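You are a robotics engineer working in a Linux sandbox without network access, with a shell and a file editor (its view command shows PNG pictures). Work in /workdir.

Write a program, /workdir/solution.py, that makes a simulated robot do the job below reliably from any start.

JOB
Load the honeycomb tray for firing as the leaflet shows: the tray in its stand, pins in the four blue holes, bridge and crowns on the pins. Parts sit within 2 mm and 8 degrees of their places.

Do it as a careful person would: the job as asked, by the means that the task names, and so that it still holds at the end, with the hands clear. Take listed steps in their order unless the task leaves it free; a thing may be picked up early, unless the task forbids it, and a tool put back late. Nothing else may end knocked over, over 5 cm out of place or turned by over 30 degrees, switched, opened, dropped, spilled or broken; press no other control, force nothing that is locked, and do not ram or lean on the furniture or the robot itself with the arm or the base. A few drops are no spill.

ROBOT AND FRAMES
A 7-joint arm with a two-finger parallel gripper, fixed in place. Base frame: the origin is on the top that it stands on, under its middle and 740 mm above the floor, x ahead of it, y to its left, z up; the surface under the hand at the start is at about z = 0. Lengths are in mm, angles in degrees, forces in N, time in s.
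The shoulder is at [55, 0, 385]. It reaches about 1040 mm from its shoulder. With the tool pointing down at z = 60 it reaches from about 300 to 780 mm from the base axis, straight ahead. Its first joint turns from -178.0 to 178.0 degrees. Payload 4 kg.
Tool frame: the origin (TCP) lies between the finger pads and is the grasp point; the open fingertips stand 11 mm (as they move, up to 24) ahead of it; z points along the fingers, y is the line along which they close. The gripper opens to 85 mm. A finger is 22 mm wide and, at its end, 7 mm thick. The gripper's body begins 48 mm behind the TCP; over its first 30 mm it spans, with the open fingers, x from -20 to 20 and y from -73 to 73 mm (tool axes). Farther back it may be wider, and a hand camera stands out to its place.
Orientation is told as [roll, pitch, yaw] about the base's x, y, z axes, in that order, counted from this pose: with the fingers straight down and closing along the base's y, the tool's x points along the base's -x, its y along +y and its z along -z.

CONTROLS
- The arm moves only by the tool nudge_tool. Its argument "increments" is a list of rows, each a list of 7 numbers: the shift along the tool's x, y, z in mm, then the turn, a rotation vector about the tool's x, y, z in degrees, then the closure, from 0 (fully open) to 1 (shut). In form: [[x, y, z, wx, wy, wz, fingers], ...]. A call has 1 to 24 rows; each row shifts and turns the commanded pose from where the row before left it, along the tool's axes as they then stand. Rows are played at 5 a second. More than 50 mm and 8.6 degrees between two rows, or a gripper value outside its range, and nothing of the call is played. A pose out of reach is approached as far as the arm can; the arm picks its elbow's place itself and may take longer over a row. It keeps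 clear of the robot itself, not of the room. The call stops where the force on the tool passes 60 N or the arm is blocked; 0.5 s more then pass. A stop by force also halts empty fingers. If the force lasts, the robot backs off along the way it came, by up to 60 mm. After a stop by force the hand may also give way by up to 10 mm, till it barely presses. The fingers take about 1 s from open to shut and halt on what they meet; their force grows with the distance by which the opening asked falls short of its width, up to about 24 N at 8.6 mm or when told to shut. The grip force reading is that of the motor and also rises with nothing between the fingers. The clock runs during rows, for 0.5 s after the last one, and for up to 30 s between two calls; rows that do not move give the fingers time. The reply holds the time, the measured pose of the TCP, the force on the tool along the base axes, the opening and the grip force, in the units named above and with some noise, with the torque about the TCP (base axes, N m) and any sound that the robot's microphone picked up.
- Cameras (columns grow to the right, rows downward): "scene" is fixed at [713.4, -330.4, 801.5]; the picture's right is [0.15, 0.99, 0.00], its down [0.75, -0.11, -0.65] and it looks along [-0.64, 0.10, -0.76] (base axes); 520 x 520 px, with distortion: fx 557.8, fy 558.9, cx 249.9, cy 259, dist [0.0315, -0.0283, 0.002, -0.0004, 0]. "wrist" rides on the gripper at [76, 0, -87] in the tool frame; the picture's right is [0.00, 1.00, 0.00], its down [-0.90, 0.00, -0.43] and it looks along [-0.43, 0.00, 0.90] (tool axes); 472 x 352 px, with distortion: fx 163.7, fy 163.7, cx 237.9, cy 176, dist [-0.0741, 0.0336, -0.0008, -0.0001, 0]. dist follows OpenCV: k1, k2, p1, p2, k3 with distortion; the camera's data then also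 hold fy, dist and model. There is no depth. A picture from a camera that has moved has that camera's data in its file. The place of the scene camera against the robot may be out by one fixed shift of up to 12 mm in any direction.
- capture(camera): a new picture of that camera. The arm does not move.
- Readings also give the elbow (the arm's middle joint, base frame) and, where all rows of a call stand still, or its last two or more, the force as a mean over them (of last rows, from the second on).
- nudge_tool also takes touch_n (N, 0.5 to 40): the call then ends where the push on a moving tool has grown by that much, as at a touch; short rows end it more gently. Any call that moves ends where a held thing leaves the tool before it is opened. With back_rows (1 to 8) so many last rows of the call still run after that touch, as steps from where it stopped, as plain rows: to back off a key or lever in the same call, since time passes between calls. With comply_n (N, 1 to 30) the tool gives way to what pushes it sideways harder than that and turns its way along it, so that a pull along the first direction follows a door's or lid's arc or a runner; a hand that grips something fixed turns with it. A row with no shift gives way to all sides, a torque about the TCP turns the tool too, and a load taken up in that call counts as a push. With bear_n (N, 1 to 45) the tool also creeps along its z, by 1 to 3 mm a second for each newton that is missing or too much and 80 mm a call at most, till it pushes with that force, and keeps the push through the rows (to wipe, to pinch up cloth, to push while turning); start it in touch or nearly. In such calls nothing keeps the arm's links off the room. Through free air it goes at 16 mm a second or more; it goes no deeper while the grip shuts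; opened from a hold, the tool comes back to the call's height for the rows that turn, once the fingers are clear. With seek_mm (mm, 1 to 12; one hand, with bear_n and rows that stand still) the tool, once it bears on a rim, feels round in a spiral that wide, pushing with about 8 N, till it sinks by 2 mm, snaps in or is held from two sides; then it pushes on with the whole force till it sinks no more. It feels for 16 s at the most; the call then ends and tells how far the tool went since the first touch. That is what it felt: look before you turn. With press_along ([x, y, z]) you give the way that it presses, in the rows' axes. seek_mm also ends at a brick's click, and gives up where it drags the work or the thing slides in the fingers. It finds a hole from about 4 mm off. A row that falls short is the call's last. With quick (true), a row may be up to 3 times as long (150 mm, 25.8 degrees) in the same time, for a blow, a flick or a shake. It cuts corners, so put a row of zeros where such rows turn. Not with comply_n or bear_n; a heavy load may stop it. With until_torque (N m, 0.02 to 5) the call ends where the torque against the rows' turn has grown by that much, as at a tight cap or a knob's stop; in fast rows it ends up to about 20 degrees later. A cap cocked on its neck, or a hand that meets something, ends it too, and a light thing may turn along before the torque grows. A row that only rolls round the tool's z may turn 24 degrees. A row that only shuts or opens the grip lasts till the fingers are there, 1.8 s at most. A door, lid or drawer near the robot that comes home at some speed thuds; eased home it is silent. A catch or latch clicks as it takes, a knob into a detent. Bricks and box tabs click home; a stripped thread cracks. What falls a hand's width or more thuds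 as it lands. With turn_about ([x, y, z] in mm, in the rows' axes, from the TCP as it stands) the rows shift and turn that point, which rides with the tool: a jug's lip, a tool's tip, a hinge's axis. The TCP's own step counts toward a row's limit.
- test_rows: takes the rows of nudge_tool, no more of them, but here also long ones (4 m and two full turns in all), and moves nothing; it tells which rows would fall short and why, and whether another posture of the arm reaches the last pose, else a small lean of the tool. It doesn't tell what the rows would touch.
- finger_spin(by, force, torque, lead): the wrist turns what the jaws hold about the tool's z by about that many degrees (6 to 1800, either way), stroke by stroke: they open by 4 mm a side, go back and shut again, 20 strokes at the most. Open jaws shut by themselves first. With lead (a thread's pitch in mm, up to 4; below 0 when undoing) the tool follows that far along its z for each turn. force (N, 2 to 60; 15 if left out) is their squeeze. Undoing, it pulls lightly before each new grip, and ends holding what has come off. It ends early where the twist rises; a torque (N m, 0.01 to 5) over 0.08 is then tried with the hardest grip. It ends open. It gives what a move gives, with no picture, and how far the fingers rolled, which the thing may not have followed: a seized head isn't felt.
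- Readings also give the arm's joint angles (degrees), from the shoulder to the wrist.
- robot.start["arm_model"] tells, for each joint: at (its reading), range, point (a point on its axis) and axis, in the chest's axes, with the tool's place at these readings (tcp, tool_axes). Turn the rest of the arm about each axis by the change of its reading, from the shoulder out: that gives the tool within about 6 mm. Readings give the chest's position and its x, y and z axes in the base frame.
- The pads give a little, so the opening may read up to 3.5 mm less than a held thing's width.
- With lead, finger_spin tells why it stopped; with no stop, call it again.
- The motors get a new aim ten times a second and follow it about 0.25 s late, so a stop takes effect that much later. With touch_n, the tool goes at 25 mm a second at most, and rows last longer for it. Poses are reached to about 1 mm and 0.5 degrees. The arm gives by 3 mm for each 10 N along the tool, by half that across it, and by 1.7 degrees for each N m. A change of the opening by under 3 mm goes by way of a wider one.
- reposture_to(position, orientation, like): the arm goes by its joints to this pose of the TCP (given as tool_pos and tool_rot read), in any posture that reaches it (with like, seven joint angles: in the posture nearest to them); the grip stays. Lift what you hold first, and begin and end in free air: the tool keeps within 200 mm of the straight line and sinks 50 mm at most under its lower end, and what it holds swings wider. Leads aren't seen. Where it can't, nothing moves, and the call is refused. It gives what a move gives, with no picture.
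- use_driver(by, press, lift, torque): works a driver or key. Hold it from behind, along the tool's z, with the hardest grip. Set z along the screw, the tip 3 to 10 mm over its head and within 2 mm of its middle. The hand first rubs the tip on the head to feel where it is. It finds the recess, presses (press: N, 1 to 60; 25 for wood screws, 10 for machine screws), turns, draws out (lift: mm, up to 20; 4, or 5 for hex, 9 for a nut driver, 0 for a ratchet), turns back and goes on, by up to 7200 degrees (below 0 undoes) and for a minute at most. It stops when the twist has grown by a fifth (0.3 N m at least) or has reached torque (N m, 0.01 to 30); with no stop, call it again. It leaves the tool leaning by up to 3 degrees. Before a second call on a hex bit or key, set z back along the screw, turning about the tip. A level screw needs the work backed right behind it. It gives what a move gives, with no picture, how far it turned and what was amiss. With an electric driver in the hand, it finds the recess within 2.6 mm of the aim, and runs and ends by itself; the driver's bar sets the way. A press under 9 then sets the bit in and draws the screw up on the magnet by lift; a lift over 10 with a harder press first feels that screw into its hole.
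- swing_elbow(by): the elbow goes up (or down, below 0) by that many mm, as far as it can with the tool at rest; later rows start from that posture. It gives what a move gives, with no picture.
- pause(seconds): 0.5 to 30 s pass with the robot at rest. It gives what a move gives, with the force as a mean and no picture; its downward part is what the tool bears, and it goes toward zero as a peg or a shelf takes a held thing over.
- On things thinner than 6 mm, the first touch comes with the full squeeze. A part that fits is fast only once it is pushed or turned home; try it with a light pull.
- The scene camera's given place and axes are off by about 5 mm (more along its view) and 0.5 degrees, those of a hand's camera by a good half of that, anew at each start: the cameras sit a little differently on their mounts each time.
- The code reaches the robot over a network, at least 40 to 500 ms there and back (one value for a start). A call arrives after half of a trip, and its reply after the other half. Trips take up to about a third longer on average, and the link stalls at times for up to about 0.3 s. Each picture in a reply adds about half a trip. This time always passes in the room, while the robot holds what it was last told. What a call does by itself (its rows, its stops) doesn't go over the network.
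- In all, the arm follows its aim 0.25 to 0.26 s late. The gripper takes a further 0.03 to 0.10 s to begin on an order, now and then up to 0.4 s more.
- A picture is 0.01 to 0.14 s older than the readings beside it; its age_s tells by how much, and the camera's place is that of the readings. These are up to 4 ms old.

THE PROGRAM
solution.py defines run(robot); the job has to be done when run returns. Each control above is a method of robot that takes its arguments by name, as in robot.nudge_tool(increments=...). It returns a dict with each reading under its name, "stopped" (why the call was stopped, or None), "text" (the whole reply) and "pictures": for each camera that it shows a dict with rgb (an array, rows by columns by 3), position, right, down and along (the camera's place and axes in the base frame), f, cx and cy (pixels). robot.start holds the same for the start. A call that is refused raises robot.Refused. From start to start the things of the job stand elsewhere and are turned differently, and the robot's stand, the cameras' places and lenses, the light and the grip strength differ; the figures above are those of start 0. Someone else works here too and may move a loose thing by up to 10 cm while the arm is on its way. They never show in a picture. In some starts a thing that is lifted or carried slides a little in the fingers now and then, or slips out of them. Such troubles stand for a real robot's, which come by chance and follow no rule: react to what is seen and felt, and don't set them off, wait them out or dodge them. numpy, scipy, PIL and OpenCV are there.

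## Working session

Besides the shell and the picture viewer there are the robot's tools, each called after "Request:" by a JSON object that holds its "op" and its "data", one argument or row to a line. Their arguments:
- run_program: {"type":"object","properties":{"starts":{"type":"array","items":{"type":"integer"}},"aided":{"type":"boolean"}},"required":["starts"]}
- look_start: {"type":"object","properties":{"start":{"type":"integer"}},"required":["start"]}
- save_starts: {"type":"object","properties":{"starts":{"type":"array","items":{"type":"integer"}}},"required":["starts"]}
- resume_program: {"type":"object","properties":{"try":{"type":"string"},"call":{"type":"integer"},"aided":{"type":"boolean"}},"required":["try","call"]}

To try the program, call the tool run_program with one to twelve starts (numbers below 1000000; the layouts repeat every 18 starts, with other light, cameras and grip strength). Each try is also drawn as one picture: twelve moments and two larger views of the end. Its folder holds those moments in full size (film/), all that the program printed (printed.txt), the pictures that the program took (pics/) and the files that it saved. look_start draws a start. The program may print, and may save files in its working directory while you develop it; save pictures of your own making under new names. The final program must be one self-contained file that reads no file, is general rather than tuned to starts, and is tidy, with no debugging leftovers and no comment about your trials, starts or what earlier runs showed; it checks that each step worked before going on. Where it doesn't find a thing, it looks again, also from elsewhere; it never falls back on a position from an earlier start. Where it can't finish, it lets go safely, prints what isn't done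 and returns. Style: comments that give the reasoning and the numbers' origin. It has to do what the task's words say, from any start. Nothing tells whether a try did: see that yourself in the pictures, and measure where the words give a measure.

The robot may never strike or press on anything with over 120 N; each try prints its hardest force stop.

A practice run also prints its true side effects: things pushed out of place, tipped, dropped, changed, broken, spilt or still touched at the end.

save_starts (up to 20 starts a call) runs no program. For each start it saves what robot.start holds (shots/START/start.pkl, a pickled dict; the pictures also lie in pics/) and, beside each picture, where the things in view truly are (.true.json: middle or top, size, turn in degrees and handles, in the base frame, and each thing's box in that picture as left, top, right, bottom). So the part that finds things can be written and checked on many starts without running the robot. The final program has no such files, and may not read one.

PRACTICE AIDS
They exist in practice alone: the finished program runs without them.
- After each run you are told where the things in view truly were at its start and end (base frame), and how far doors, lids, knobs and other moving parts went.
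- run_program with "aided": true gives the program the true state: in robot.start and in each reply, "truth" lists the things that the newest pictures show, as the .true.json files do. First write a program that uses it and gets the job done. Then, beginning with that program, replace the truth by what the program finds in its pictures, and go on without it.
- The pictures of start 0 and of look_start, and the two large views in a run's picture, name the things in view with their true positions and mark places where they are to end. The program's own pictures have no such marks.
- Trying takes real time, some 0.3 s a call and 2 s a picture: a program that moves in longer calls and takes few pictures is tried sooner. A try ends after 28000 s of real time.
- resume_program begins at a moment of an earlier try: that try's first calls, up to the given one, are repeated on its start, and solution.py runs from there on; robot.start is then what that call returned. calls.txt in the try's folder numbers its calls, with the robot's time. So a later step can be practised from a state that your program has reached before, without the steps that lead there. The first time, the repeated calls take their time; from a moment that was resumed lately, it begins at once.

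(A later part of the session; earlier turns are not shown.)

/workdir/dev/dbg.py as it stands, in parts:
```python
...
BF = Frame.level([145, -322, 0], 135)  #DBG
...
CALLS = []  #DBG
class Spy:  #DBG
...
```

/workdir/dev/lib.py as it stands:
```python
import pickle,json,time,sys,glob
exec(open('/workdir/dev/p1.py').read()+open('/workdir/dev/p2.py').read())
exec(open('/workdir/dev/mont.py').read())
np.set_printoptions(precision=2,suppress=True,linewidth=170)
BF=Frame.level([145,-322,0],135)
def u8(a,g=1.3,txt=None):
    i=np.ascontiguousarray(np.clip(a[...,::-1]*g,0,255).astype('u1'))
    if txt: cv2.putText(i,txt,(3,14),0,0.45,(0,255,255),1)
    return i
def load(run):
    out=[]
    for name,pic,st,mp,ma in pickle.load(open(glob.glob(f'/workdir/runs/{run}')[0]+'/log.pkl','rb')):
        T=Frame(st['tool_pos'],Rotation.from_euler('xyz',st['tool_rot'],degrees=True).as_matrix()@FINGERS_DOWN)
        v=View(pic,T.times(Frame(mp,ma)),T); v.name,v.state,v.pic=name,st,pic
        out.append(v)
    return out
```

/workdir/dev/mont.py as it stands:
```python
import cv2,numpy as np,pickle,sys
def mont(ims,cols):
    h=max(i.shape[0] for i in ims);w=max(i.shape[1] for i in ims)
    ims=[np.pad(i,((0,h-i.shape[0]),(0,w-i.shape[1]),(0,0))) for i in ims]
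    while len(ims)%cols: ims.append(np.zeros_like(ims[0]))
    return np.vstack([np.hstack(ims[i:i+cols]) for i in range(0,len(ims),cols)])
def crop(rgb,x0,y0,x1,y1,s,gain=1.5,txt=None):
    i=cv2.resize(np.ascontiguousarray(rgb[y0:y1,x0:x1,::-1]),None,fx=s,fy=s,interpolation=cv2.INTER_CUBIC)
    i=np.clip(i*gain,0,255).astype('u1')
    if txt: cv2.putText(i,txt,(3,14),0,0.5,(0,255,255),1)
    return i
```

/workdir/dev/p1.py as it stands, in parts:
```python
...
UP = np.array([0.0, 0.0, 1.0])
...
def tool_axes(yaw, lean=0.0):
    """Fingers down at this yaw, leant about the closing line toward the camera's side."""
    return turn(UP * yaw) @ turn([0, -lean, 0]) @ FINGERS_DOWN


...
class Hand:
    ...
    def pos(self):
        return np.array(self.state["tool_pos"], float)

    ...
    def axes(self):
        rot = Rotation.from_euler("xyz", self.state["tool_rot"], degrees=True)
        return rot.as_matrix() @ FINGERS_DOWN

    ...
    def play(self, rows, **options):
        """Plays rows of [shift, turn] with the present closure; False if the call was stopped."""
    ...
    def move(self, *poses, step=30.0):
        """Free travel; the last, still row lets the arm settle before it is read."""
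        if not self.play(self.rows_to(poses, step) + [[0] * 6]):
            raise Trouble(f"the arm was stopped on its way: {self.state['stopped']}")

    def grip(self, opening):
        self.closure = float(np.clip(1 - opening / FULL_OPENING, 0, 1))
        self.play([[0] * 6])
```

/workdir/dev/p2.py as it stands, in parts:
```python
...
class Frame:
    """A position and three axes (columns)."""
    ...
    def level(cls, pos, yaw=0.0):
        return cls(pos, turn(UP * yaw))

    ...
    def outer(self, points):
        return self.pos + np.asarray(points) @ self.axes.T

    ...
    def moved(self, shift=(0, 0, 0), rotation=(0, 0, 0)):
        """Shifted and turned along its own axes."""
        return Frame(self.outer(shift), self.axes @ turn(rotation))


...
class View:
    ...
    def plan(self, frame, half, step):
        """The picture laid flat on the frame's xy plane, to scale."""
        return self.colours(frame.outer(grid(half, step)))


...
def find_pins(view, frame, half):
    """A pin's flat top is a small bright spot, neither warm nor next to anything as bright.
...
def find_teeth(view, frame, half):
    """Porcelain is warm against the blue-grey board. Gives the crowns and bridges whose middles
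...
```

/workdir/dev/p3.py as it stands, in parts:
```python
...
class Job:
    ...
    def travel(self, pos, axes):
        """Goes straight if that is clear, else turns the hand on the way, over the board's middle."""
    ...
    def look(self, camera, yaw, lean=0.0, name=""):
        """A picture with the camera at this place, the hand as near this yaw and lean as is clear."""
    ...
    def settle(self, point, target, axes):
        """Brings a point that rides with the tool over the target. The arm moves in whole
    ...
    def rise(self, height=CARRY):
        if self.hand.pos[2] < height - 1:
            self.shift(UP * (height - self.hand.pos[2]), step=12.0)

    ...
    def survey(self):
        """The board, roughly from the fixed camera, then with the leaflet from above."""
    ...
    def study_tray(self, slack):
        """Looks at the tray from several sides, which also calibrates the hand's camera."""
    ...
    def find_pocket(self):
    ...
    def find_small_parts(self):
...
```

```bash
cd /workdir; for s in 0 1 2 3 5 6 8 9 10 11; do echo "== $s"; grep -E '^(  !|down|seek|tray down|tray in|in hand|grasp|gripped|tray gripped|   no)' runs/012_start$s/say.txt | grep -v 'touch' | sed -E 's/^gripped False ([0-9.]+) ([0-9.]+).*/g \1/' | cut -c1-170 | tr '\n' '|' | sed 's/down True /d/g; s/ *! /\n   !/g'; echo; done
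```

```text
== 0
grasp [0 -8] 9.30|tray gripped False 55.80 23.30 [0.55 -0.22 0.06]|in hand [1.04 0.19 14.09] [0.76 0.00 14.56] [0.06 0.19 0.12]|in hand [0.83 -0.33 14.20] [0.06 0.40 -0.11]|
   !47 stopped in row 11: the force on the tool changed by as much as was asked; the commanded pose now lies on the row's line, as far along as the tool got stopped in ro|tray d[-0.28 0.02 -0.07] [0.10 0.80 1.40]|tray in stand [-0.01 0.21 -0.57] 0.30|g 5.00|
   !83 stopped in row 10: the force on the tool changed by as much as was asked; the commanded pose now lies on the row's line, as far along as the tool got stopped in ro|d[-0.39 0.46 -7.40] [-1.10 0.90 -0.10]|g 4.40|
   !107 stopped in row 11: the force on the tool changed by as much as was asked; the commanded pose now lies on the row's line, as far along as the tool got stopped in r|d[-0.03 -0.31 -7.42] [1.40 -0.20 0.60]|g 5.00|
   !134 stopped in row 10: the force on the tool changed by as much as was asked; the commanded pose now lies on the row's line, as far along as the tool got stopped in r|d[0.04 -0.15 -7.28] [0.50 -0.40 0.50]|g 4.70|
   !157 stopped in row 10: the force on the tool changed by as much as was asked; the commanded pose now lies on the row's line, as far along as the tool got stopped in r|d[-0.14 -0.19 -7.43] [-0.50 -0.30 1.60]|g 9.80|
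   !189 stopped in row 10: the force on the tool changed by as much as was asked; the commanded pose now lies on the row's line, as far along as the tool got stopped in r|d[0.01 -0.26 -6.03] [-0.90 0.10 0.90]|g 9.60|
   !212 stopped in row 9: the force on the tool changed by as much as was asked; the commanded pose now lies on the row's line, as far along as the tool got stopped in ro|d[0.33 0.16 -5.99] [0.10 -0.50 1.10]|g 6.80|
   !236 stopped in row 10: the force on the tool changed by as much as was asked; the commanded pose now lies on the row's line, as far along as the tool got stopped in r|d[-0.05 -0.76 -6.26] [-0.30 1.00 1.60]|
== 1
grasp [270 0] 11.40|tray gripped False 56.30 26.80 [0.28 0.29 -0.44]|in hand [-0.53 -0.02 12.29] [0.00 0.00 12.98] [-0.60 -0.39 0.23]|in hand [-0.54 0.21 11.74] [0.10 0.03 -0.03]|
   !46 stopped in row 10: the force on the tool changed by as much as was asked; the commanded pose now lies on the row's line, as far along as the tool got stopped in ro|tray d[0.24 -0.11 2.16] [-0.20 0.20 1.20]|tray in stand [-0.43 -0.14 0.37] 0.07|g 4.60|
   !77 stopped in row 11: the force on the tool changed by as much as was asked; the commanded pose now lies on the row's line, as far along as the tool got stopped in ro|d[-0.00 -0.31 -8.38] [0.40 0.20 1.10]|g 4.70|
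   !103 stopped in row 11: the force on the tool changed by as much as was asked; the commanded pose now lies on the row's line, as far along as the tool got stopped in r|d[0.11 -0.31 -8.37] [0.50 -0.80 0.80]|g 4.80|
   !129 stopped in row 11: the force on the tool changed by as much as was asked; the commanded pose now lies on the row's line, as far along as the tool got stopped in r|d[-0.14 -0.42 -8.25] [-0.20 -0.10 0.90]|g 4.70|
   !159 stopped in row 11: the force on the tool changed by as much as was asked; the commanded pose now lies on the row's line, as far along as the tool got stopped in r|d[0.07 -0.28 -8.16] [0.90 0.80 0.30]|g 9.70|
   !188 stopped in row 11: the force on the tool changed by as much as was asked; the commanded pose now lies on the row's line, as far along as the tool got stopped in r|d[0.71 -1.03 -6.97] [0.10 0.30 1.60]|g 9.40|
   !215 stopped in row 11: the force on the tool changed by as much as was asked; the commanded pose now lies on the row's line, as far along as the tool got stopped in r|d[0.28 -0.55 -7.21] [0.60 0.20 2.40]|g 9.50|
   !242 stopped in row 11: the force on the tool changed by as much as was asked; the commanded pose now lies on the row's line, as far along as the tool got stopped in r|d[0.20 -0.46 -7.07] [1.10 0.10 0.70]|
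== 2
grasp [0 0] 11.70|tray gripped False 56.10 32.10 [-0.59 -0.61 0.37]|in hand [-0.83 0.10 12.76] [0.00 0.00 12.98] [0.00 -0.18 -0.28]|in hand [-0.90 -0.26 12.96] [0.12 -0.18 -0.25]|
   !38 stopped in row 12: the force on the tool changed by as much as was asked; the commanded pose now lies on the row's line, as far along as the tool got stopped in ro|tray d[0.09 0.44 0.33] [-0.80 1.20 1.80]|tray in stand [-0.17 -0.18 -0.19] 0.15|g 5.40|
   !73 stopped in row 11: the force on the tool changed by as much as was asked; the commanded pose now lies on the row's line, as far along as the tool got stopped in ro|d[-0.44 -0.17 -8.16] [-0.30 -0.60 0.00]|g 4.90|
   !100 stopped in row 11: the force on the tool changed by as much as was asked; the commanded pose now lies on the row's line, as far along as the tool got stopped in r|d[0.26 0.10 -7.73] [0.20 0.00 0.30]|g 4.90|
   !125 stopped in row 10: the force on the tool changed by as much as was asked; the commanded pose now lies on the row's line, as far along as the tool got stopped in r|d[-0.59 -0.21 -8.12] [0.10 0.70 0.80]|g 4.80|
   !147 stopped in row 1: the held thing left the tool; the commanded pose is now the measured one stopped in row 1: the held thing left the tool; the commanded pose is n|
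== 3
grasp [0 0] 11.70|tray gripped False 56.30 41.70 [0.92 -0.23 -0.15]|in hand [0.73 0.19 12.62] [0.00 0.00 12.98] [0.06 -0.19 -0.12]|
   !39 stopped in row 10: the held thing left the tool; the commanded pose is now the measured one stopped in row 10: the held thing left the tool; the commanded pose is |
== 5
grasp [0 0] 11.07|tray gripped False 55.70 27.50 [-0.08 -0.80 0.89]|in hand [-0.18 0.25 12.74] [0.00 0.00 12.98] [-0.37 -0.33 -0.17]|in hand [-0.25 -0.10 12.98] [-0.32 -0.19 -0.27]|
   !40 stopped in row 12: the force on the tool changed by as much as was asked; the commanded pose now lies on the row's line, as far along as the tool got stopped in ro|tray d[0.02 0.13 -0.29] [-0.10 0.30 0.90]|tray in stand [0.10 -0.15 -0.10] 0.35|g 4.80|
   !77 stopped in row 11: the force on the tool changed by as much as was asked; the commanded pose now lies on the row's line, as far along as the tool got stopped in ro|d[-0.31 0.23 -7.87] [0.50 0.20 0.80]|g 4.90|
   !107 stopped in row 10: the force on the tool changed by as much as was asked; the commanded pose now lies on the row's line, as far along as the tool got stopped in r|d[-0.61 -0.62 -8.45] [-0.90 0.60 -0.60]|g 4.80|
   !129 stopped in row 11: the force on the tool changed by as much as was asked; the commanded pose now lies on the row's line, as far along as the tool got stopped in r|d[-0.13 -0.64 -8.20] [-0.40 -0.30 0.80]|g 5.30|
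   !157 stopped in row 10: the force on the tool changed by as much as was asked; the commanded pose now lies on the row's line, as far along as the tool got stopped in r|d[-0.07 -0.23 -8.00] [0.00 0.00 1.20]|g 9.50|
   !184 stopped in row 11: the force on the tool changed by as much as was asked; the commanded pose now lies on the row's line, as far along as the tool got stopped in r|d[0.12 -0.21 -6.79] [0.20 -0.50 1.40]|g 9.80|
   !206 stopped in row 7: the force on the tool changed by as much as was asked; the commanded pose now lies on the row's line, as far along as the tool got stopped in ro|d[0.42 -0.52 -1.19] [-0.20 0.50 0.90]|seek [0.08 -1.18 -6.48] [-0.90 0.40 1.00]|g 8.30|
   !228 stopped in row 3: the held thing left the tool; the commanded pose is now the measured one stopped in row 3: the held thing left the tool; the commanded pose is n|down False [-0.13 -0.35 -11.59] [-0.40 0.70 0.80]|
== 6
grasp [0 0] 11.70|tray gripped False 55.80 34.70 [-1.04 -0.25 -0.63]|in hand [1.17 0.10 11.95] [0.00 0.00 12.98] [-0.59 0.05 -0.26]|in hand [0.77 0.12 12.11] [-0.41 0.24 -0.54]|
   !46 stopped in row 10: the force on the tool changed by as much as was asked; the commanded pose now lies on the row's line, as far along as the tool got stopped in ro|tray d[-0.00 -0.03 0.60] [-0.70 -0.60 0.00]|tray in stand [-0.07 -0.30 -0.46] 0.22|g 4.90|
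   !81 stopped in row 10: the force on the tool changed by as much as was asked; the commanded pose now lies on the row's line, as far along as the tool got stopped in ro|d[-0.13 -0.40 -7.50] [-0.10 -0.40 1.10]|g 4.90|
   !106 stopped in row 10: the force on the tool changed by as much as was asked; the commanded pose now lies on the row's line, as far along as the tool got stopped in r|d[0.23 -0.71 -7.53] [-0.40 -0.10 -0.30]|g 4.80|
   !131 stopped in row 12: the force on the tool changed by as much as was asked; the commanded pose now lies on the row's line, as far along as the tool got stopped in r|d[-0.22 -0.33 -7.67] [-0.20 -0.90 0.90]|g 4.70|
   !161 stopped in row 11: the force on the tool changed by as much as was asked; the commanded pose now lies on the row's line, as far along as the tool got stopped in r|d[-0.16 0.20 -7.43] [0.00 -0.70 1.00]|g 9.60|
   !190 stopped in row 10: the force on the tool changed by as much as was asked; the commanded pose now lies on the row's line, as far along as the tool got stopped in r|d[0.19 -0.67 -6.05] [0.50 0.20 0.60]|g 9.80|
   !218 stopped in row 10: the force on the tool changed by as much as was asked; the commanded pose now lies on the row's line, as far along as the tool got stopped in r|d[0.15 -0.17 -6.29] [0.60 0.20 2.00]|g 9.80|
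   !243 stopped in row 11: the force on the tool changed by as much as was asked; the commanded pose now lies on the row's line, as far along as the tool got stopped in r|d[-0.07 -0.21 -6.49] [0.20 0.00 2.00]|
== 8
grasp [0 0] 11.70|tray gripped False 55.80 45.40 [0.16 -1.05 0.75]|in hand [-1.11 0.14 13.33] [0.00 0.00 12.98] [-0.22 -0.56 -0.18]|in hand [-1.28 0.11 13.68] [-0.19 -1.03 -0.25]|
   !46 stopped in row 10: the force on the tool changed by as much as was asked; the commanded pose now lies on the row's line, as far along as the tool got stopped in ro|tray d[-0.11 0.17 -0.09] [-0.40 -0.70 -0.20]|tray in stand [-0.19 -0.17 -0.18] 0.22|g 4.70|
   !81 stopped in row 11: the force on the tool changed by as much as was asked; the commanded pose now lies on the row's line, as far along as the tool got stopped in ro|d[0.15 -0.38 -7.85] [-0.30 0.40 0.10]|g 4.80|
   !106 stopped in row 10: the force on the tool changed by as much as was asked; the commanded pose now lies on the row's line, as far along as the tool got stopped in r|d[0.14 0.28 -7.55] [-0.10 0.10 1.10]|g 4.90|
   !134 stopped in row 11: the force on the tool changed by as much as was asked; the commanded pose now lies on the row's line, as far along as the tool got stopped in r|d[-0.39 0.20 -7.94] [-0.60 0.60 0.30]|g 4.70|
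   !163 stopped in row 10: the force on the tool changed by as much as was asked; the commanded pose now lies on the row's line, as far along as the tool got stopped in r|d[0.25 -0.52 -8.08] [-0.80 -0.30 0.10]|g 9.60|
   !191 stopped in row 10: the force on the tool changed by as much as was asked; the commanded pose now lies on the row's line, as far along as the tool got stopped in r|d[0.05 -0.04 -6.40] [-0.90 -0.30 1.70]|g 9.80|
   !216 stopped in row 11: the force on the tool changed by as much as was asked; the commanded pose now lies on the row's line, as far along as the tool got stopped in r|d[-0.12 -0.81 -6.43] [0.40 -0.10 2.10]|g 9.70|
   !242 stopped in row 11: the force on the tool changed by as much as was asked; the commanded pose now lies on the row's line, as far along as the tool got stopped in r|d[0.79 -0.29 -6.78] [0.60 -0.30 1.50]|
== 9
grasp [270 0] 11.40|tray gripped False 55.80 28.90 [-0.36 0.37 -0.09]|in hand [0.22 0.04 12.26] [0.00 0.00 12.98] [-0.14 0.01 0.15]|
   !33 stopped in row 13: the held thing left the tool; the commanded pose is now the measured one stopped in row 13: the held thing left the tool; the commanded pose is |
== 10
grasp [270 0] 11.40|tray gripped False 56.10 20.80 [0.70 -0.88 0.04]|in hand [0.64 -0.18 12.33] [0.00 0.00 12.98] [0.18 0.31 -0.03]|in hand [0.66 0.02 16.61] [-0.00 -0.21 0.12]|
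   !45 stopped in row 8: the force on the tool changed by as much as was asked; the commanded pose now lies on the row's line, as far along as the tool got stopped in row|tray d[0.09 -0.11 1.39] [0.00 -0.20 1.60]|tray in stand [-0.02 -0.26 -0.08] -0.03|g 4.90|
   !77 stopped in row 11: the force on the tool changed by as much as was asked; the commanded pose now lies on the row's line, as far along as the tool got stopped in ro|d[-0.32 0.34 -8.08] [0.20 0.60 0.60]|g 4.90|
   !106 stopped in row 10: the force on the tool changed by as much as was asked; the commanded pose now lies on the row's line, as far along as the tool got stopped in r|d[0.10 -0.26 -8.07] [-0.50 0.40 -0.90]|g 4.70|
   !130 stopped in row 11: the force on the tool changed by as much as was asked; the commanded pose now lies on the row's line, as far along as the tool got stopped in r|d[0.14 -0.72 -7.97] [0.50 -0.30 1.10]|g 5.00|
   !157 stopped in row 11: the force on the tool changed by as much as was asked; the commanded pose now lies on the row's line, as far along as the tool got stopped in r|d[0.18 -0.46 -7.56] [0.50 -0.70 0.90]|g 9.50|
   !189 stopped in row 7: the force on the tool changed by as much as was asked; the commanded pose now lies on the row's line, as far along as the tool got stopped in ro|d[0.12 -1.01 -1.22] [-0.70 0.60 1.40]|seek [-1.35 0.05 -6.53] [0.10 -0.70 1.30]|g 9.40|
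   !220 stopped in row 11: the force on the tool changed by as much as was asked; the commanded pose now lies on the row's line, as far along as the tool got stopped in r|d[-0.32 -0.40 -6.79] [0.60 -0.50 2.20]|g 9.60|
   !248 stopped in row 11: the force on the tool changed by as much as was asked; the commanded pose now lies on the row's line, as far along as the tool got stopped in r|d[0.23 -0.08 -6.40] [-0.60 -1.00 1.50]|
== 11
grasp [0 0] 11.70|tray gripped False 55.90 24.90 [-1.00 -0.46 0.71]|in hand [-0.62 0.15 13.65] [0.00 0.00 12.98] [-0.22 0.09 0.01]|in hand [-0.89 -0.12 14.15] [-0.44 0.07 -0.32]|
   !46 stopped in row 10: the force on the tool changed by as much as was asked; the commanded pose now lies on the row's line, as far along as the tool got stopped in ro|tray d[-0.23 0.86 0.14] [-0.10 0.50 0.40]|tray in stand [0.22 -0.50 -0.51] -0.01|g 4.70|
   !84 stopped in row 11: the force on the tool changed by as much as was asked; the commanded pose now lies on the row's line, as far along as the tool got stopped in ro|d[0.05 -0.16 -7.52] [0.00 -0.10 1.00]|g 4.60|
   !109 stopped in row 11: the force on the tool changed by as much as was asked; the commanded pose now lies on the row's line, as far along as the tool got stopped in r|d[-0.29 0.12 -7.57] [0.60 0.30 0.40]|g 4.70|
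   !137 stopped in row 11: the force on the tool changed by as much as was asked; the commanded pose now lies on the row's line, as far along as the tool got stopped in r|d[-0.33 -0.29 -7.46] [0.50 0.00 0.70]|g 4.70|
   !162 stopped in row 10: the force on the tool changed by as much as was asked; the commanded pose now lies on the row's line, as far along as the tool got stopped in r|d[-0.02 -0.07 -7.26] [0.00 0.50 0.10]|g 10.10|
   !193 stopped in row 10: the force on the tool changed by as much as was asked; the commanded pose now lies on the row's line, as far along as the tool got stopped in r|d[0.27 -0.53 -6.02] [0.70 0.10 0.80]|g 7.20|
   !211 stopped in row 3: the held thing left the tool; the commanded pose is now the measured one stopped in row 3: the held thing left the tool; the commanded pose is n|down False [-0.02 0.24 -11.07] [0.50 -0.70 0.10]|g 9.60|
   !248 stopped in row 10: the force on the tool changed by as much as was asked; the commanded pose now lies on the row's line, as far along as the tool got stopped in r|d[0.35 -0.86 -6.65] [0.00 1.40 1.20]|
```

```bash
cd /workdir && cat >> dev/lib.py <<'E'
def calls(run,a,b):
    C=pickle.load(open(glob.glob(f'/workdir/runs/{run}')[0]+'/calls.pkl','rb'))
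    for i,(n,k,r) in enumerate(C,1):
        if a<=i<=b:
            if n=='capture': print(i,'capture'); continue
            inc=np.array(k.get('increments',[[0]*7]))
            print(i,r['time'],len(inc),'c%.2f'%inc[-1,6],[x for x in k if x!='increments'],r['tool_pos'],'F',r['contact_force'],'w',r['gripper_width'],r['finger_force'],(r['stopped'] or '')[:48])
E
python3 - <<'E'
exec(open('/workdir/dev/lib.py').read())
for run,a,b in (('012_start5',222,230),('012_start11',205,213),('012_start0',223,229),('012_start2',141,147),('012_start3',33,39),('012_start9',29,33)):
    print(run);calls(run,a,b)
ims=[]
for run,c in (('012_start5',228),('012_start11',211),('012_start0',228),('012_start2',146)):
    V=load(run);k=[i for i,v in enumerate(V) if v.name=='gripped' and v.state['call']<=c][-1]
    ims+=[crop(v.pic['rgb'],203,160,273,230,4,1.8,f'{run[4:]} {v.name}') for v in V[k-1:k+2]]
    v=V[k-2];ims.append(u8(v.plan(Frame.level([*v.camera.pos[:2],20],135),14,.1)))
cv2.imwrite('pics/m.png',mont(ims,4))
E
```

```text
012_start5
222 325.5 2 c0.76 ['comply_n'] [60.1, -286.1, 62.9] F [0.1, -0.2, 0.4] w 19.8 0.0 
223 329.3 15 c0.76 ['comply_n', 'touch_n'] [60.3, -286.5, 41.7] F [-0.7, 0.5, -0.5] w 19.8 0.1 
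224 capture
225 331.0 1 c0.95 [] [60.7, -286.7, 42.8] F [1.0, -0.2, 2.5] w 8.3 10.6 
226 332.2 2 c0.95 [] [60.6, -286.6, 42.8] F [1.4, -0.3, 2.6] w 8.3 11.7 
227 capture
228 334.0 5 c0.95 ['comply_n'] [60.3, -285.6, 58.6] F [0.1, -0.3, -0.8] w 4.0 0.1 stopped in row 3: the held thing left the tool; 
229 capture
230 336.4 6 c0.95 [] [170.4, -325.4, 100.7] F [-0.6, -0.6, -0.4] w 4.0 0.1 
012_start11
205 254.7 2 c0.76 ['comply_n'] [59.8, -285.9, 61.1] F [-0.6, 0.0, -0.5] w 20.0 0.1 
206 258.0 14 c0.76 ['comply_n', 'touch_n'] [60.2, -286.4, 41.8] F [0.4, 1.0, -0.8] w 20.0 0.0 
207 capture
208 259.8 1 c0.95 [] [60.5, -286.4, 44.1] F [0.0, -0.3, 5.3] w 7.2 15.2 
209 260.7 2 c0.95 [] [60.5, -286.4, 44.1] F [-0.6, -0.6, 5.4] w 7.2 15.3 
210 capture
211 261.9 5 c0.95 ['comply_n'] [59.5, -285.6, 53.2] F [0.9, 0.2, -0.4] w 4.3 0.0 stopped in row 3: the held thing left the tool; 
212 capture
213 263.5 5 c0.95 [] [148.4, -304.5, 100.5] F [-0.5, -0.1, -0.9] w 4.3 0.1 
012_start0
223 328.5 15 c0.76 ['comply_n', 'touch_n'] [60.1, -286.9, 42.1] F [-0.2, 0.4, 0.1] w 20.1 0.1 
224 capture
225 330.1 1 c0.95 [] [60.1, -286.5, 44.1] F [-0.1, 0.0, 6.5] w 6.8 6.3 
226 331.2 2 c0.95 [] [60.1, -286.5, 44.1] F [0.5, 0.3, 5.8] w 6.8 5.8 
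227 capture
228 333.3 5 c0.95 ['comply_n'] [59.9, -287.4, 97.6] F [-0.7, 0.1, 0.0] w 6.8 5.8 
229 capture
012_start2
141 capture
142 200.9 1 c1.00 [] [185.3, -410.6, 43.8] F [0.7, -0.4, 0.7] w 4.8 29.4 
143 202.0 2 c1.00 [] [185.3, -410.6, 43.8] F [0.5, 0.4, 0.2] w 4.8 29.3 
144 capture
145 203.8 5 c1.00 ['comply_n'] [185.6, -411.1, 99.8] F [-0.4, 0.1, -0.4] w 0.0 25.8 
146 capture
147 204.8 4 c1.00 [] [185.6, -411.2, 100.1] F [0.4, 0.4, -0.3] w 0.0 26.0 stopped in row 1: the held thing left the tool; 
012_start3
33 62.6 2 c0.20 ['comply_n'] [315.3, -430.4, 57.3] F [0.0, 0.2, -0.3] w 68.3 0.1 
34 66.7 17 c0.20 ['comply_n', 'touch_n'] [315.8, -430.6, 31.5] F [0.5, 0.0, 0.5] w 68.3 0.1 
35 capture
36 68.0 1 c0.53 [] [315.8, -430.6, 32.0] F [-0.5, 0.6, -0.3] w 56.3 41.7 
37 69.6 5 c0.53 ['comply_n'] [315.5, -430.3, 85.3] F [0.2, 0.0, -0.5] w 56.3 41.4 
38 capture
39 73.1 21 c0.53 [] [248.9, -387.6, 84.5] F [0.8, 0.7, 0.1] w 40.1 0.1 stopped in row 10: the held thing left the tool;
012_start9
29 capture
30 59.8 1 c0.53 [] [262.9, -419.4, 31.6] F [0.1, -0.6, 1.5] w 55.8 28.9 
31 61.5 5 c0.53 ['comply_n'] [263.0, -419.7, 84.1] F [0.1, -0.6, -0.5] w 55.8 29.1 
32 capture
33 65.4 24 c0.53 [] [211.3, -374.7, 84.0] F [-0.3, 0.2, -0.7] w 40.5 0.0 stopped in row 13: the held thing left the tool;
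```

View /workdir/pics/m.png

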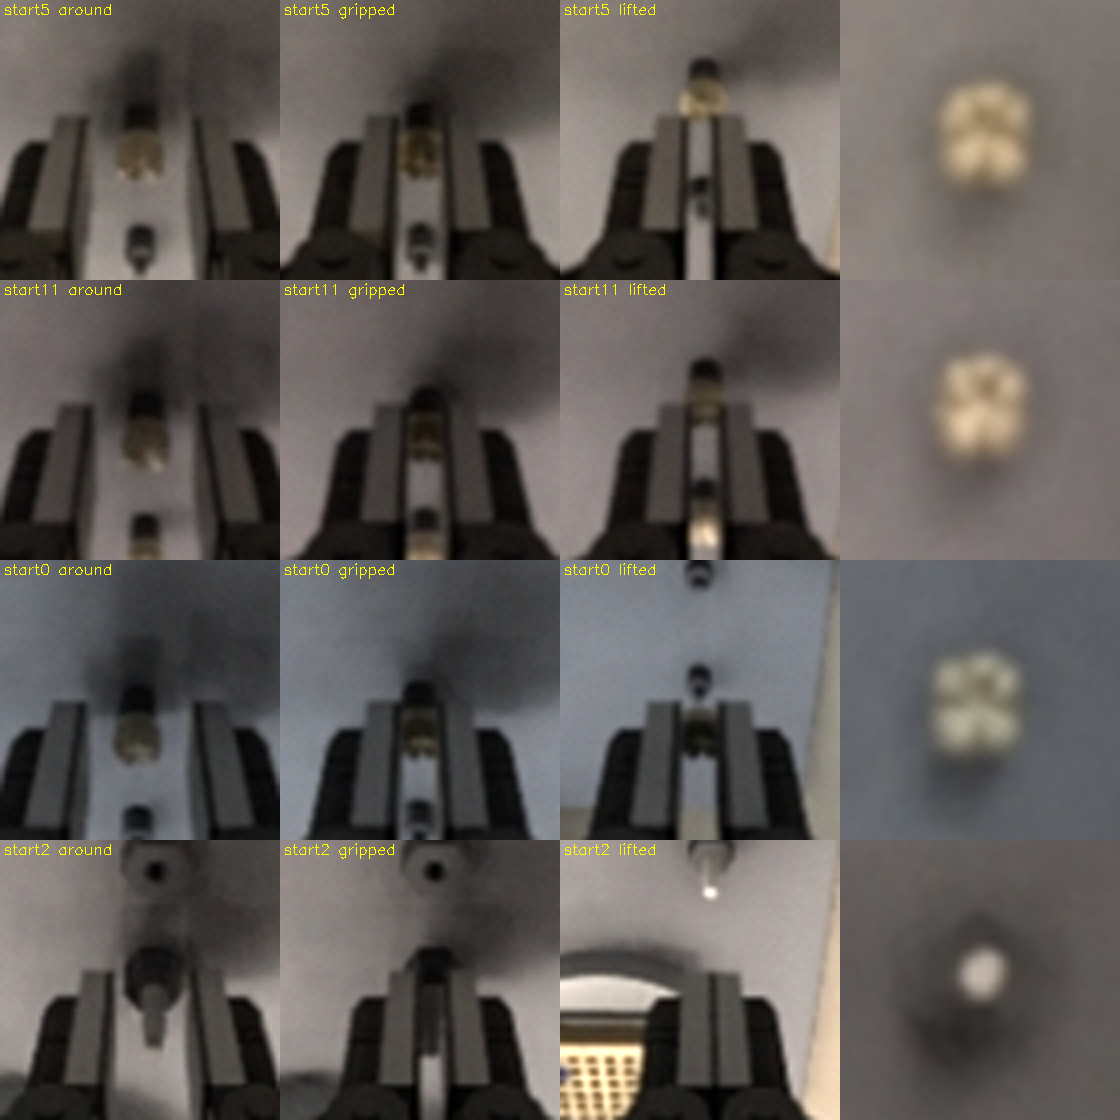

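```bash
cd /workdir && grep -h 'first touch\|sank\|felt' runs/012_start*/say.txt | cut -c1-400; cat > dev/x_touch.py <<'E'

def run(robot):
    robot = Spy(robot); job = Job(robot); h = job.hand
    job.survey(); job.study_tray(15); job.find_pocket(); job.find_small_parts()
    A = tool_axes(135)
    def touch(name, xy, top, opening, axes=A):
        h.grip(opening)
        job.travel(np.array([*xy[:2], 90]), axes)
        h.move((np.array([*xy[:2], top + 24.5 + 5]), axes))
        job.settle(np.zeros(3), np.array([*xy[:2], 0]), axes)
        h.play([[*h.axes.T @ (-UP * 0.7), 0, 0, 0]] * 22, comply_n=30, touch_n=3)
        z1, f1 = h.pos[2], h.state["contact_force"][2]
        s = robot.pause(seconds=1.0); h.state = s
        print(name, opening, "z %.1f F %.1f  z %.1f F %.2f" % (z1, f1, s["tool_pos"][2], s["mean force"][2]), bool(CALLS[-2][2]["stopped"]))
        job.rise(70)
    P = job.pocket
    touch("board", BF.outer([-120, -20, 0]), 6, 0)
    touch("board", BF.outer([-120, -20, 0]), 6, 20)
    touch("board", BF.outer([-120, -20, 0]), 2, 56)
    touch("board", BF.outer([-120, -20, 0]), -1, 68)
    touch("floor", P.pos, 22, 0)
    touch("rim", P.pos, 23, 56)
    touch("traytop", job.tray.pos, 13, 0, tool_axes(job.tray.yaw))
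    print("tray z", job.tray.pos[2])
    top = job.pins[1]
    view = job.look(top + UP * 140, 135); top = find_pins(view, Frame.level(top), 12.0)[0]
    touch("pintop", top, 32, 0)
    touch("socket", top, 15, 9)
    for z in np.arange(31, 14.9, -2):
        h.grip(12); h.move((np.array([*top[:2], z + 24.5]), A)); job.settle(np.zeros(3), top, A)
        z0 = h.pos[2]; h.grip(0); h.play([[0] * 6] * 2)
        print("pin tips %.1f" % (z0 - 24.5), "dz %.1f" % (h.pos[2] - z0), h.width, h.state["contact_force"][2])
    h.grip(12); job.rise(80)
    t = min((t for t in job.teeth if not t.is_bridge), key=lambda t: t.frame.pos[1])
    view = job.look(t.frame.pos + UP * 150, 135); c = find_teeth(view, Frame.level(t.frame.pos), 20.0)[0].frame.pos
    touch("crowntop", c, 23, 0)
    for z in np.arange(9, 22, 2):
        h.grip(16); h.move((np.array([*c[:2], z + 24.5]), A)); job.settle(np.zeros(3), c, A)
        z0 = h.pos[2]; h.grip(4); h.play([[0] * 6] * 2)
        print("crown tips %.1f" % (z0 - 24.5), "dz %.1f" % (h.pos[2] - z0), h.width, h.state["finger_force"], h.state["contact_force"][2])
    h.grip(20); job.rise(100)
E
cat dev/p1.py dev/p2.py dev/dbg.py dev/p3.py dev/x_touch.py > solution.py
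```

```text
  ! 191 stopped in row 3: it sank and bears again, or is held from two sides; the commanded pose is now the measured one the tool went since the first touch: [-1.5, 1.0, -5.4] stopped in row 3: it sank and bears again, or is held from two sides; the commanded pose is now the measured one
  ! 208 stopped in row 3: it sank and bears again, or is held from two sides; the commanded pose is now the measured one the tool went since the first touch: [-0.5, -0.8, -5.4] stopped in row 3: it sank and bears again, or is held from two sides; the commanded pose is now the measured one
```

Request:
{"op": "run_program", "data": {
  "starts": [7],
  "aided": true
}}

```text
start 7: the program ran to its end; ended at 408 s after 256 calls; force stops 0; side effects: none; picture: runs/013_start7/film.png
truly, at the start (base frame, mm): honeycomb tray middle [243.0, -238.0, 7.0], turned -140.0 degrees; firing pin middle [226.0, -452.0, 20.0], turned -45.0 degrees; firing pin middle [204.0, -430.0, 20.0], turned -45.0 degrees; firing pin middle [181.0, -407.0, 20.0], turned -45.0 degrees; firing pin middle [249.0, -475.0, 20.0], turned -45.0 degrees; unglazed crown middle [57.0, -283.0, 19.0], turned 135.0 degrees; unglazed crown middle [29.0, -254.0, 19.0], turned 135.0 degrees; porcelain bridge middle [85.0, -226.0, 19.0], turned 135.0 degrees; leaflet middle [-47.0, -490.0, 133.0], turned 125.0 degrees; steel tray stand middle [145.0, -322.0, 16.0], turned 135.0 degrees; firing board middle [145.0, -322.0, 10.0], turned 135.0 degrees
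truly, at the end (base frame, mm): honeycomb tray middle [243.0, -238.0, 7.0], turned -140.0 degrees; firing pin middle [226.0, -452.0, 20.0], turned -45.0 degrees; firing pin middle [204.0, -430.0, 20.0], turned -45.0 degrees; firing pin middle [181.0, -407.0, 20.0], turned -45.0 degrees; firing pin middle [249.0, -475.0, 20.0], turned -45.0 degrees; unglazed crown middle [56.0, -283.0, 19.0], turned 134.0 degrees; unglazed crown middle [29.0, -254.0, 19.0], turned 135.0 degrees; porcelain bridge middle [85.0, -226.0, 19.0], turned 135.0 degrees; steel tray stand middle [145.0, -322.0, 16.0], turned 135.0 degrees; firing board middle [145.0, -322.0, 10.0], turned 135.0 degrees; leaflet middle [-47.0, -490.0, 133.0], turned 125.0 degrees
board 0 z 29.8 F 0.6  z 29.8 F 0.37 True
board 20 z 30.1 F -0.2  z 30.1 F 0.14 True
board 56 z 25.6 F 0.0  z 25.6 F 0.24 True
board 68 z 22.8 F 0.3  z 22.8 F 0.31 True
floor 0 z 45.7 F 0.6  z 45.7 F 0.05 True
rim 56 z 46.3 F 0.2  z 46.3 F 0.06 True
traytop 0 z 36.9 F 0.9  z 36.9 F 0.27 True
tray z 12.509096304297994
pintop 0 z 55.8 F 0.7  z 55.8 F 0.68 True
socket 9 z 39.2 F 0.4  z 39.2 F 0.23 True
pin tips 31.8 dz 0.0 0.1 -0.2
pin tips 29.5 dz -0.1 2.9 -1.1
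pin tips 28.0 dz 0.0 3.6 -0.8
pin tips 25.1 dz 0.0 4.3 0.3
pin tips 23.7 dz 0.1 4.3 0.5
pin tips 21.0 dz 0.0 4.8 0.0
pin tips 19.0 dz 0.4 4.8 -0.4
pin tips 16.2 dz 0.0 4.8 0.9
pin tips 15.1 dz -0.1 5.1 0.0
crowntop 0 z 46.8 F 0.7  z 46.8 F 0.66 True
crown tips 8.5 dz 0.0 9.3 20.7 0.1
crown tips 11.4 dz 0.0 9.1 20.5 -0.9
crown tips 12.3 dz 0.0 9.7 15.9 0.3
crown tips 14.4 dz 0.1 9.6 15.7 -0.2
crown tips 16.9 dz 0.0 9.5 20.2 -0.3
crown tips 18.9 dz 1.5 6.4 5.9 3.4
crown tips 20.1 dz 0.3 6.7 6.9 1.8
```

```bash
cd /workdir && python3 - <<'E'
exec(open('/workdir/dev/lib.py').read())
ims=[]
for st in (0,1,6,8,10):
    V=load(f'012_start{st}')
    for nm in ('pins in','end'):
        v=[v for v in V if v.name==nm][0]
        print(st,nm,[(t['name'].split()[-1],t['centre'],t['yaw'],t['tilt']) for t in v.state['truth'] if t['centre'][2]>25 and t['centre'][2]<100 and 'shirt' not in t['name']])
        ims.append(u8(v.plan(BF.moved([0,0,52]),32,.25),1.1))
    v=[v for v in V if v.name=='tray'][-1];ims.append(u8(v.plan(BF.moved([0,0,35]),32,.25),1.1))
cv2.imwrite('pics/m.png',mont(ims[0::3]+ims[1::3],5))
print(V[-1].state['truth'][0])
E
```

```text
0 pins in [('tray', [145.0, -322.0, 29.0], 135.0, 0), ('pin', [141.0, -339.0, 40.0], -45.0, 0), ('pin', [145.0, -301.0, 40.0], -45.0, 0), ('pin', [166.0, -322.0, 40.0], -45.0, 0), ('pin', [128.0, -326.0, 40.0], -45.0, 0)]
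0 end [('tray', [145.0, -322.0, 29.0], 135.0, 0), ('pin', [141.0, -339.0, 40.0], -45.0, 0), ('pin', [145.0, -301.0, 40.0], -45.0, 0), ('pin', [166.0, -322.0, 40.0], -45.0, 0), ('pin', [128.0, -326.0, 40.0], -45.0, 0), ('crown', [166.0, -322.0, 51.0], 140.0, 0), ('crown', [145.0, -301.0, 51.0], 135.0, 0), ('bridge', [134.0, -333.0, 51.0], 137.0, 0)]
1 pins in [('tray', [145.0, -322.0, 29.0], 135.0, 0), ('pin', [141.0, -339.0, 40.0], -46.0, 0), ('pin', [145.0, -301.0, 40.0], -45.0, 0), ('pin', [167.0, -322.0, 40.0], -45.0, 0), ('pin', [129.0, -326.0, 40.0], -46.0, 0)]
1 end [('tray', [145.0, -322.0, 29.0], 135.0, 0), ('pin', [141.0, -339.0, 40.0], -46.0, 0), ('pin', [145.0, -301.0, 40.0], -45.0, 0), ('pin', [167.0, -322.0, 40.0], -45.0, 0), ('pin', [128.0, -326.0, 40.0], -46.0, 0), ('crown', [167.0, -322.0, 51.0], 135.0, 0), ('crown', [146.0, -301.0, 51.0], 135.0, 0), ('bridge', [135.0, -333.0, 51.0], 137.0, 0)]
6 pins in [('tray', [145.0, -322.0, 29.0], 135.0, 0), ('pin', [128.0, -326.0, 40.0], -45.0, 0), ('pin', [141.0, -339.0, 40.0], -45.0, 0), ('pin', [167.0, -321.0, 40.0], -45.0, 0), ('pin', [145.0, -300.0, 40.0], -45.0, 0)]
6 end [('tray', [145.0, -321.0, 29.0], 135.0, 0), ('pin', [128.0, -326.0, 40.0], -45.0, 0), ('pin', [141.0, -339.0, 40.0], -45.0, 0), ('pin', [166.0, -321.0, 40.0], -45.0, 0), ('pin', [145.0, -300.0, 40.0], -45.0, 0), ('crown', [167.0, -321.0, 51.0], 135.0, 0), ('crown', [145.0, -300.0, 51.0], 135.0, 0), ('bridge', [135.0, -332.0, 51.0], 137.0, 0)]
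8 pins in [('tray', [145.0, -322.0, 29.0], 135.0, 0), ('pin', [128.0, -327.0, 40.0], -45.0, 0), ('pin', [141.0, -339.0, 40.0], -45.0, 0), ('pin', [167.0, -322.0, 40.0], -44.0, 0), ('pin', [145.0, -301.0, 40.0], -45.0, 0)]
8 end [('tray', [145.0, -322.0, 29.0], 135.0, 0), ('pin', [141.0, -339.0, 40.0], -45.0, 0), ('pin', [145.0, -301.0, 40.0], -45.0, 0), ('crown', [145.0, -301.0, 51.0], 135.0, 0), ('crown', [167.0, -322.0, 51.0], 135.0, 0), ('bridge', [135.0, -332.0, 51.0], 138.0, 0)]
10 pins in [('tray', [145.0, -321.0, 29.0], 135.0, 0), ('pin', [129.0, -326.0, 40.0], -45.0, 0), ('pin', [141.0, -338.0, 40.0], -45.0, 0), ('pin', [166.0, -321.0, 40.0], -45.0, 0), ('pin', [145.0, -301.0, 40.0], -45.0, 0)]
10 end [('tray', [145.0, -322.0, 29.0], 135.0, 0), ('pin', [128.0, -326.0, 40.0], -44.0, 0), ('pin', [141.0, -339.0, 40.0], -39.0, 0), ('pin', [166.0, -322.0, 40.0], -45.0, 0), ('pin', [145.0, -301.0, 40.0], -45.0, 0), ('crown', [145.0, -301.0, 51.0], 135.0, 0), ('crown', [167.0, -321.0, 51.0], 135.0, 0), ('bridge', [134.0, -332.0, 51.0], 137.0, 0)]
{'name': 'honeycomb tray', 'centre': [145.0, -322.0, 29.0], 'size': [56.0, 56.0, 13.0], 'yaw': 135.0, 'tilt': 0, 'foot_top_z': [22.0, 35.0]}
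```

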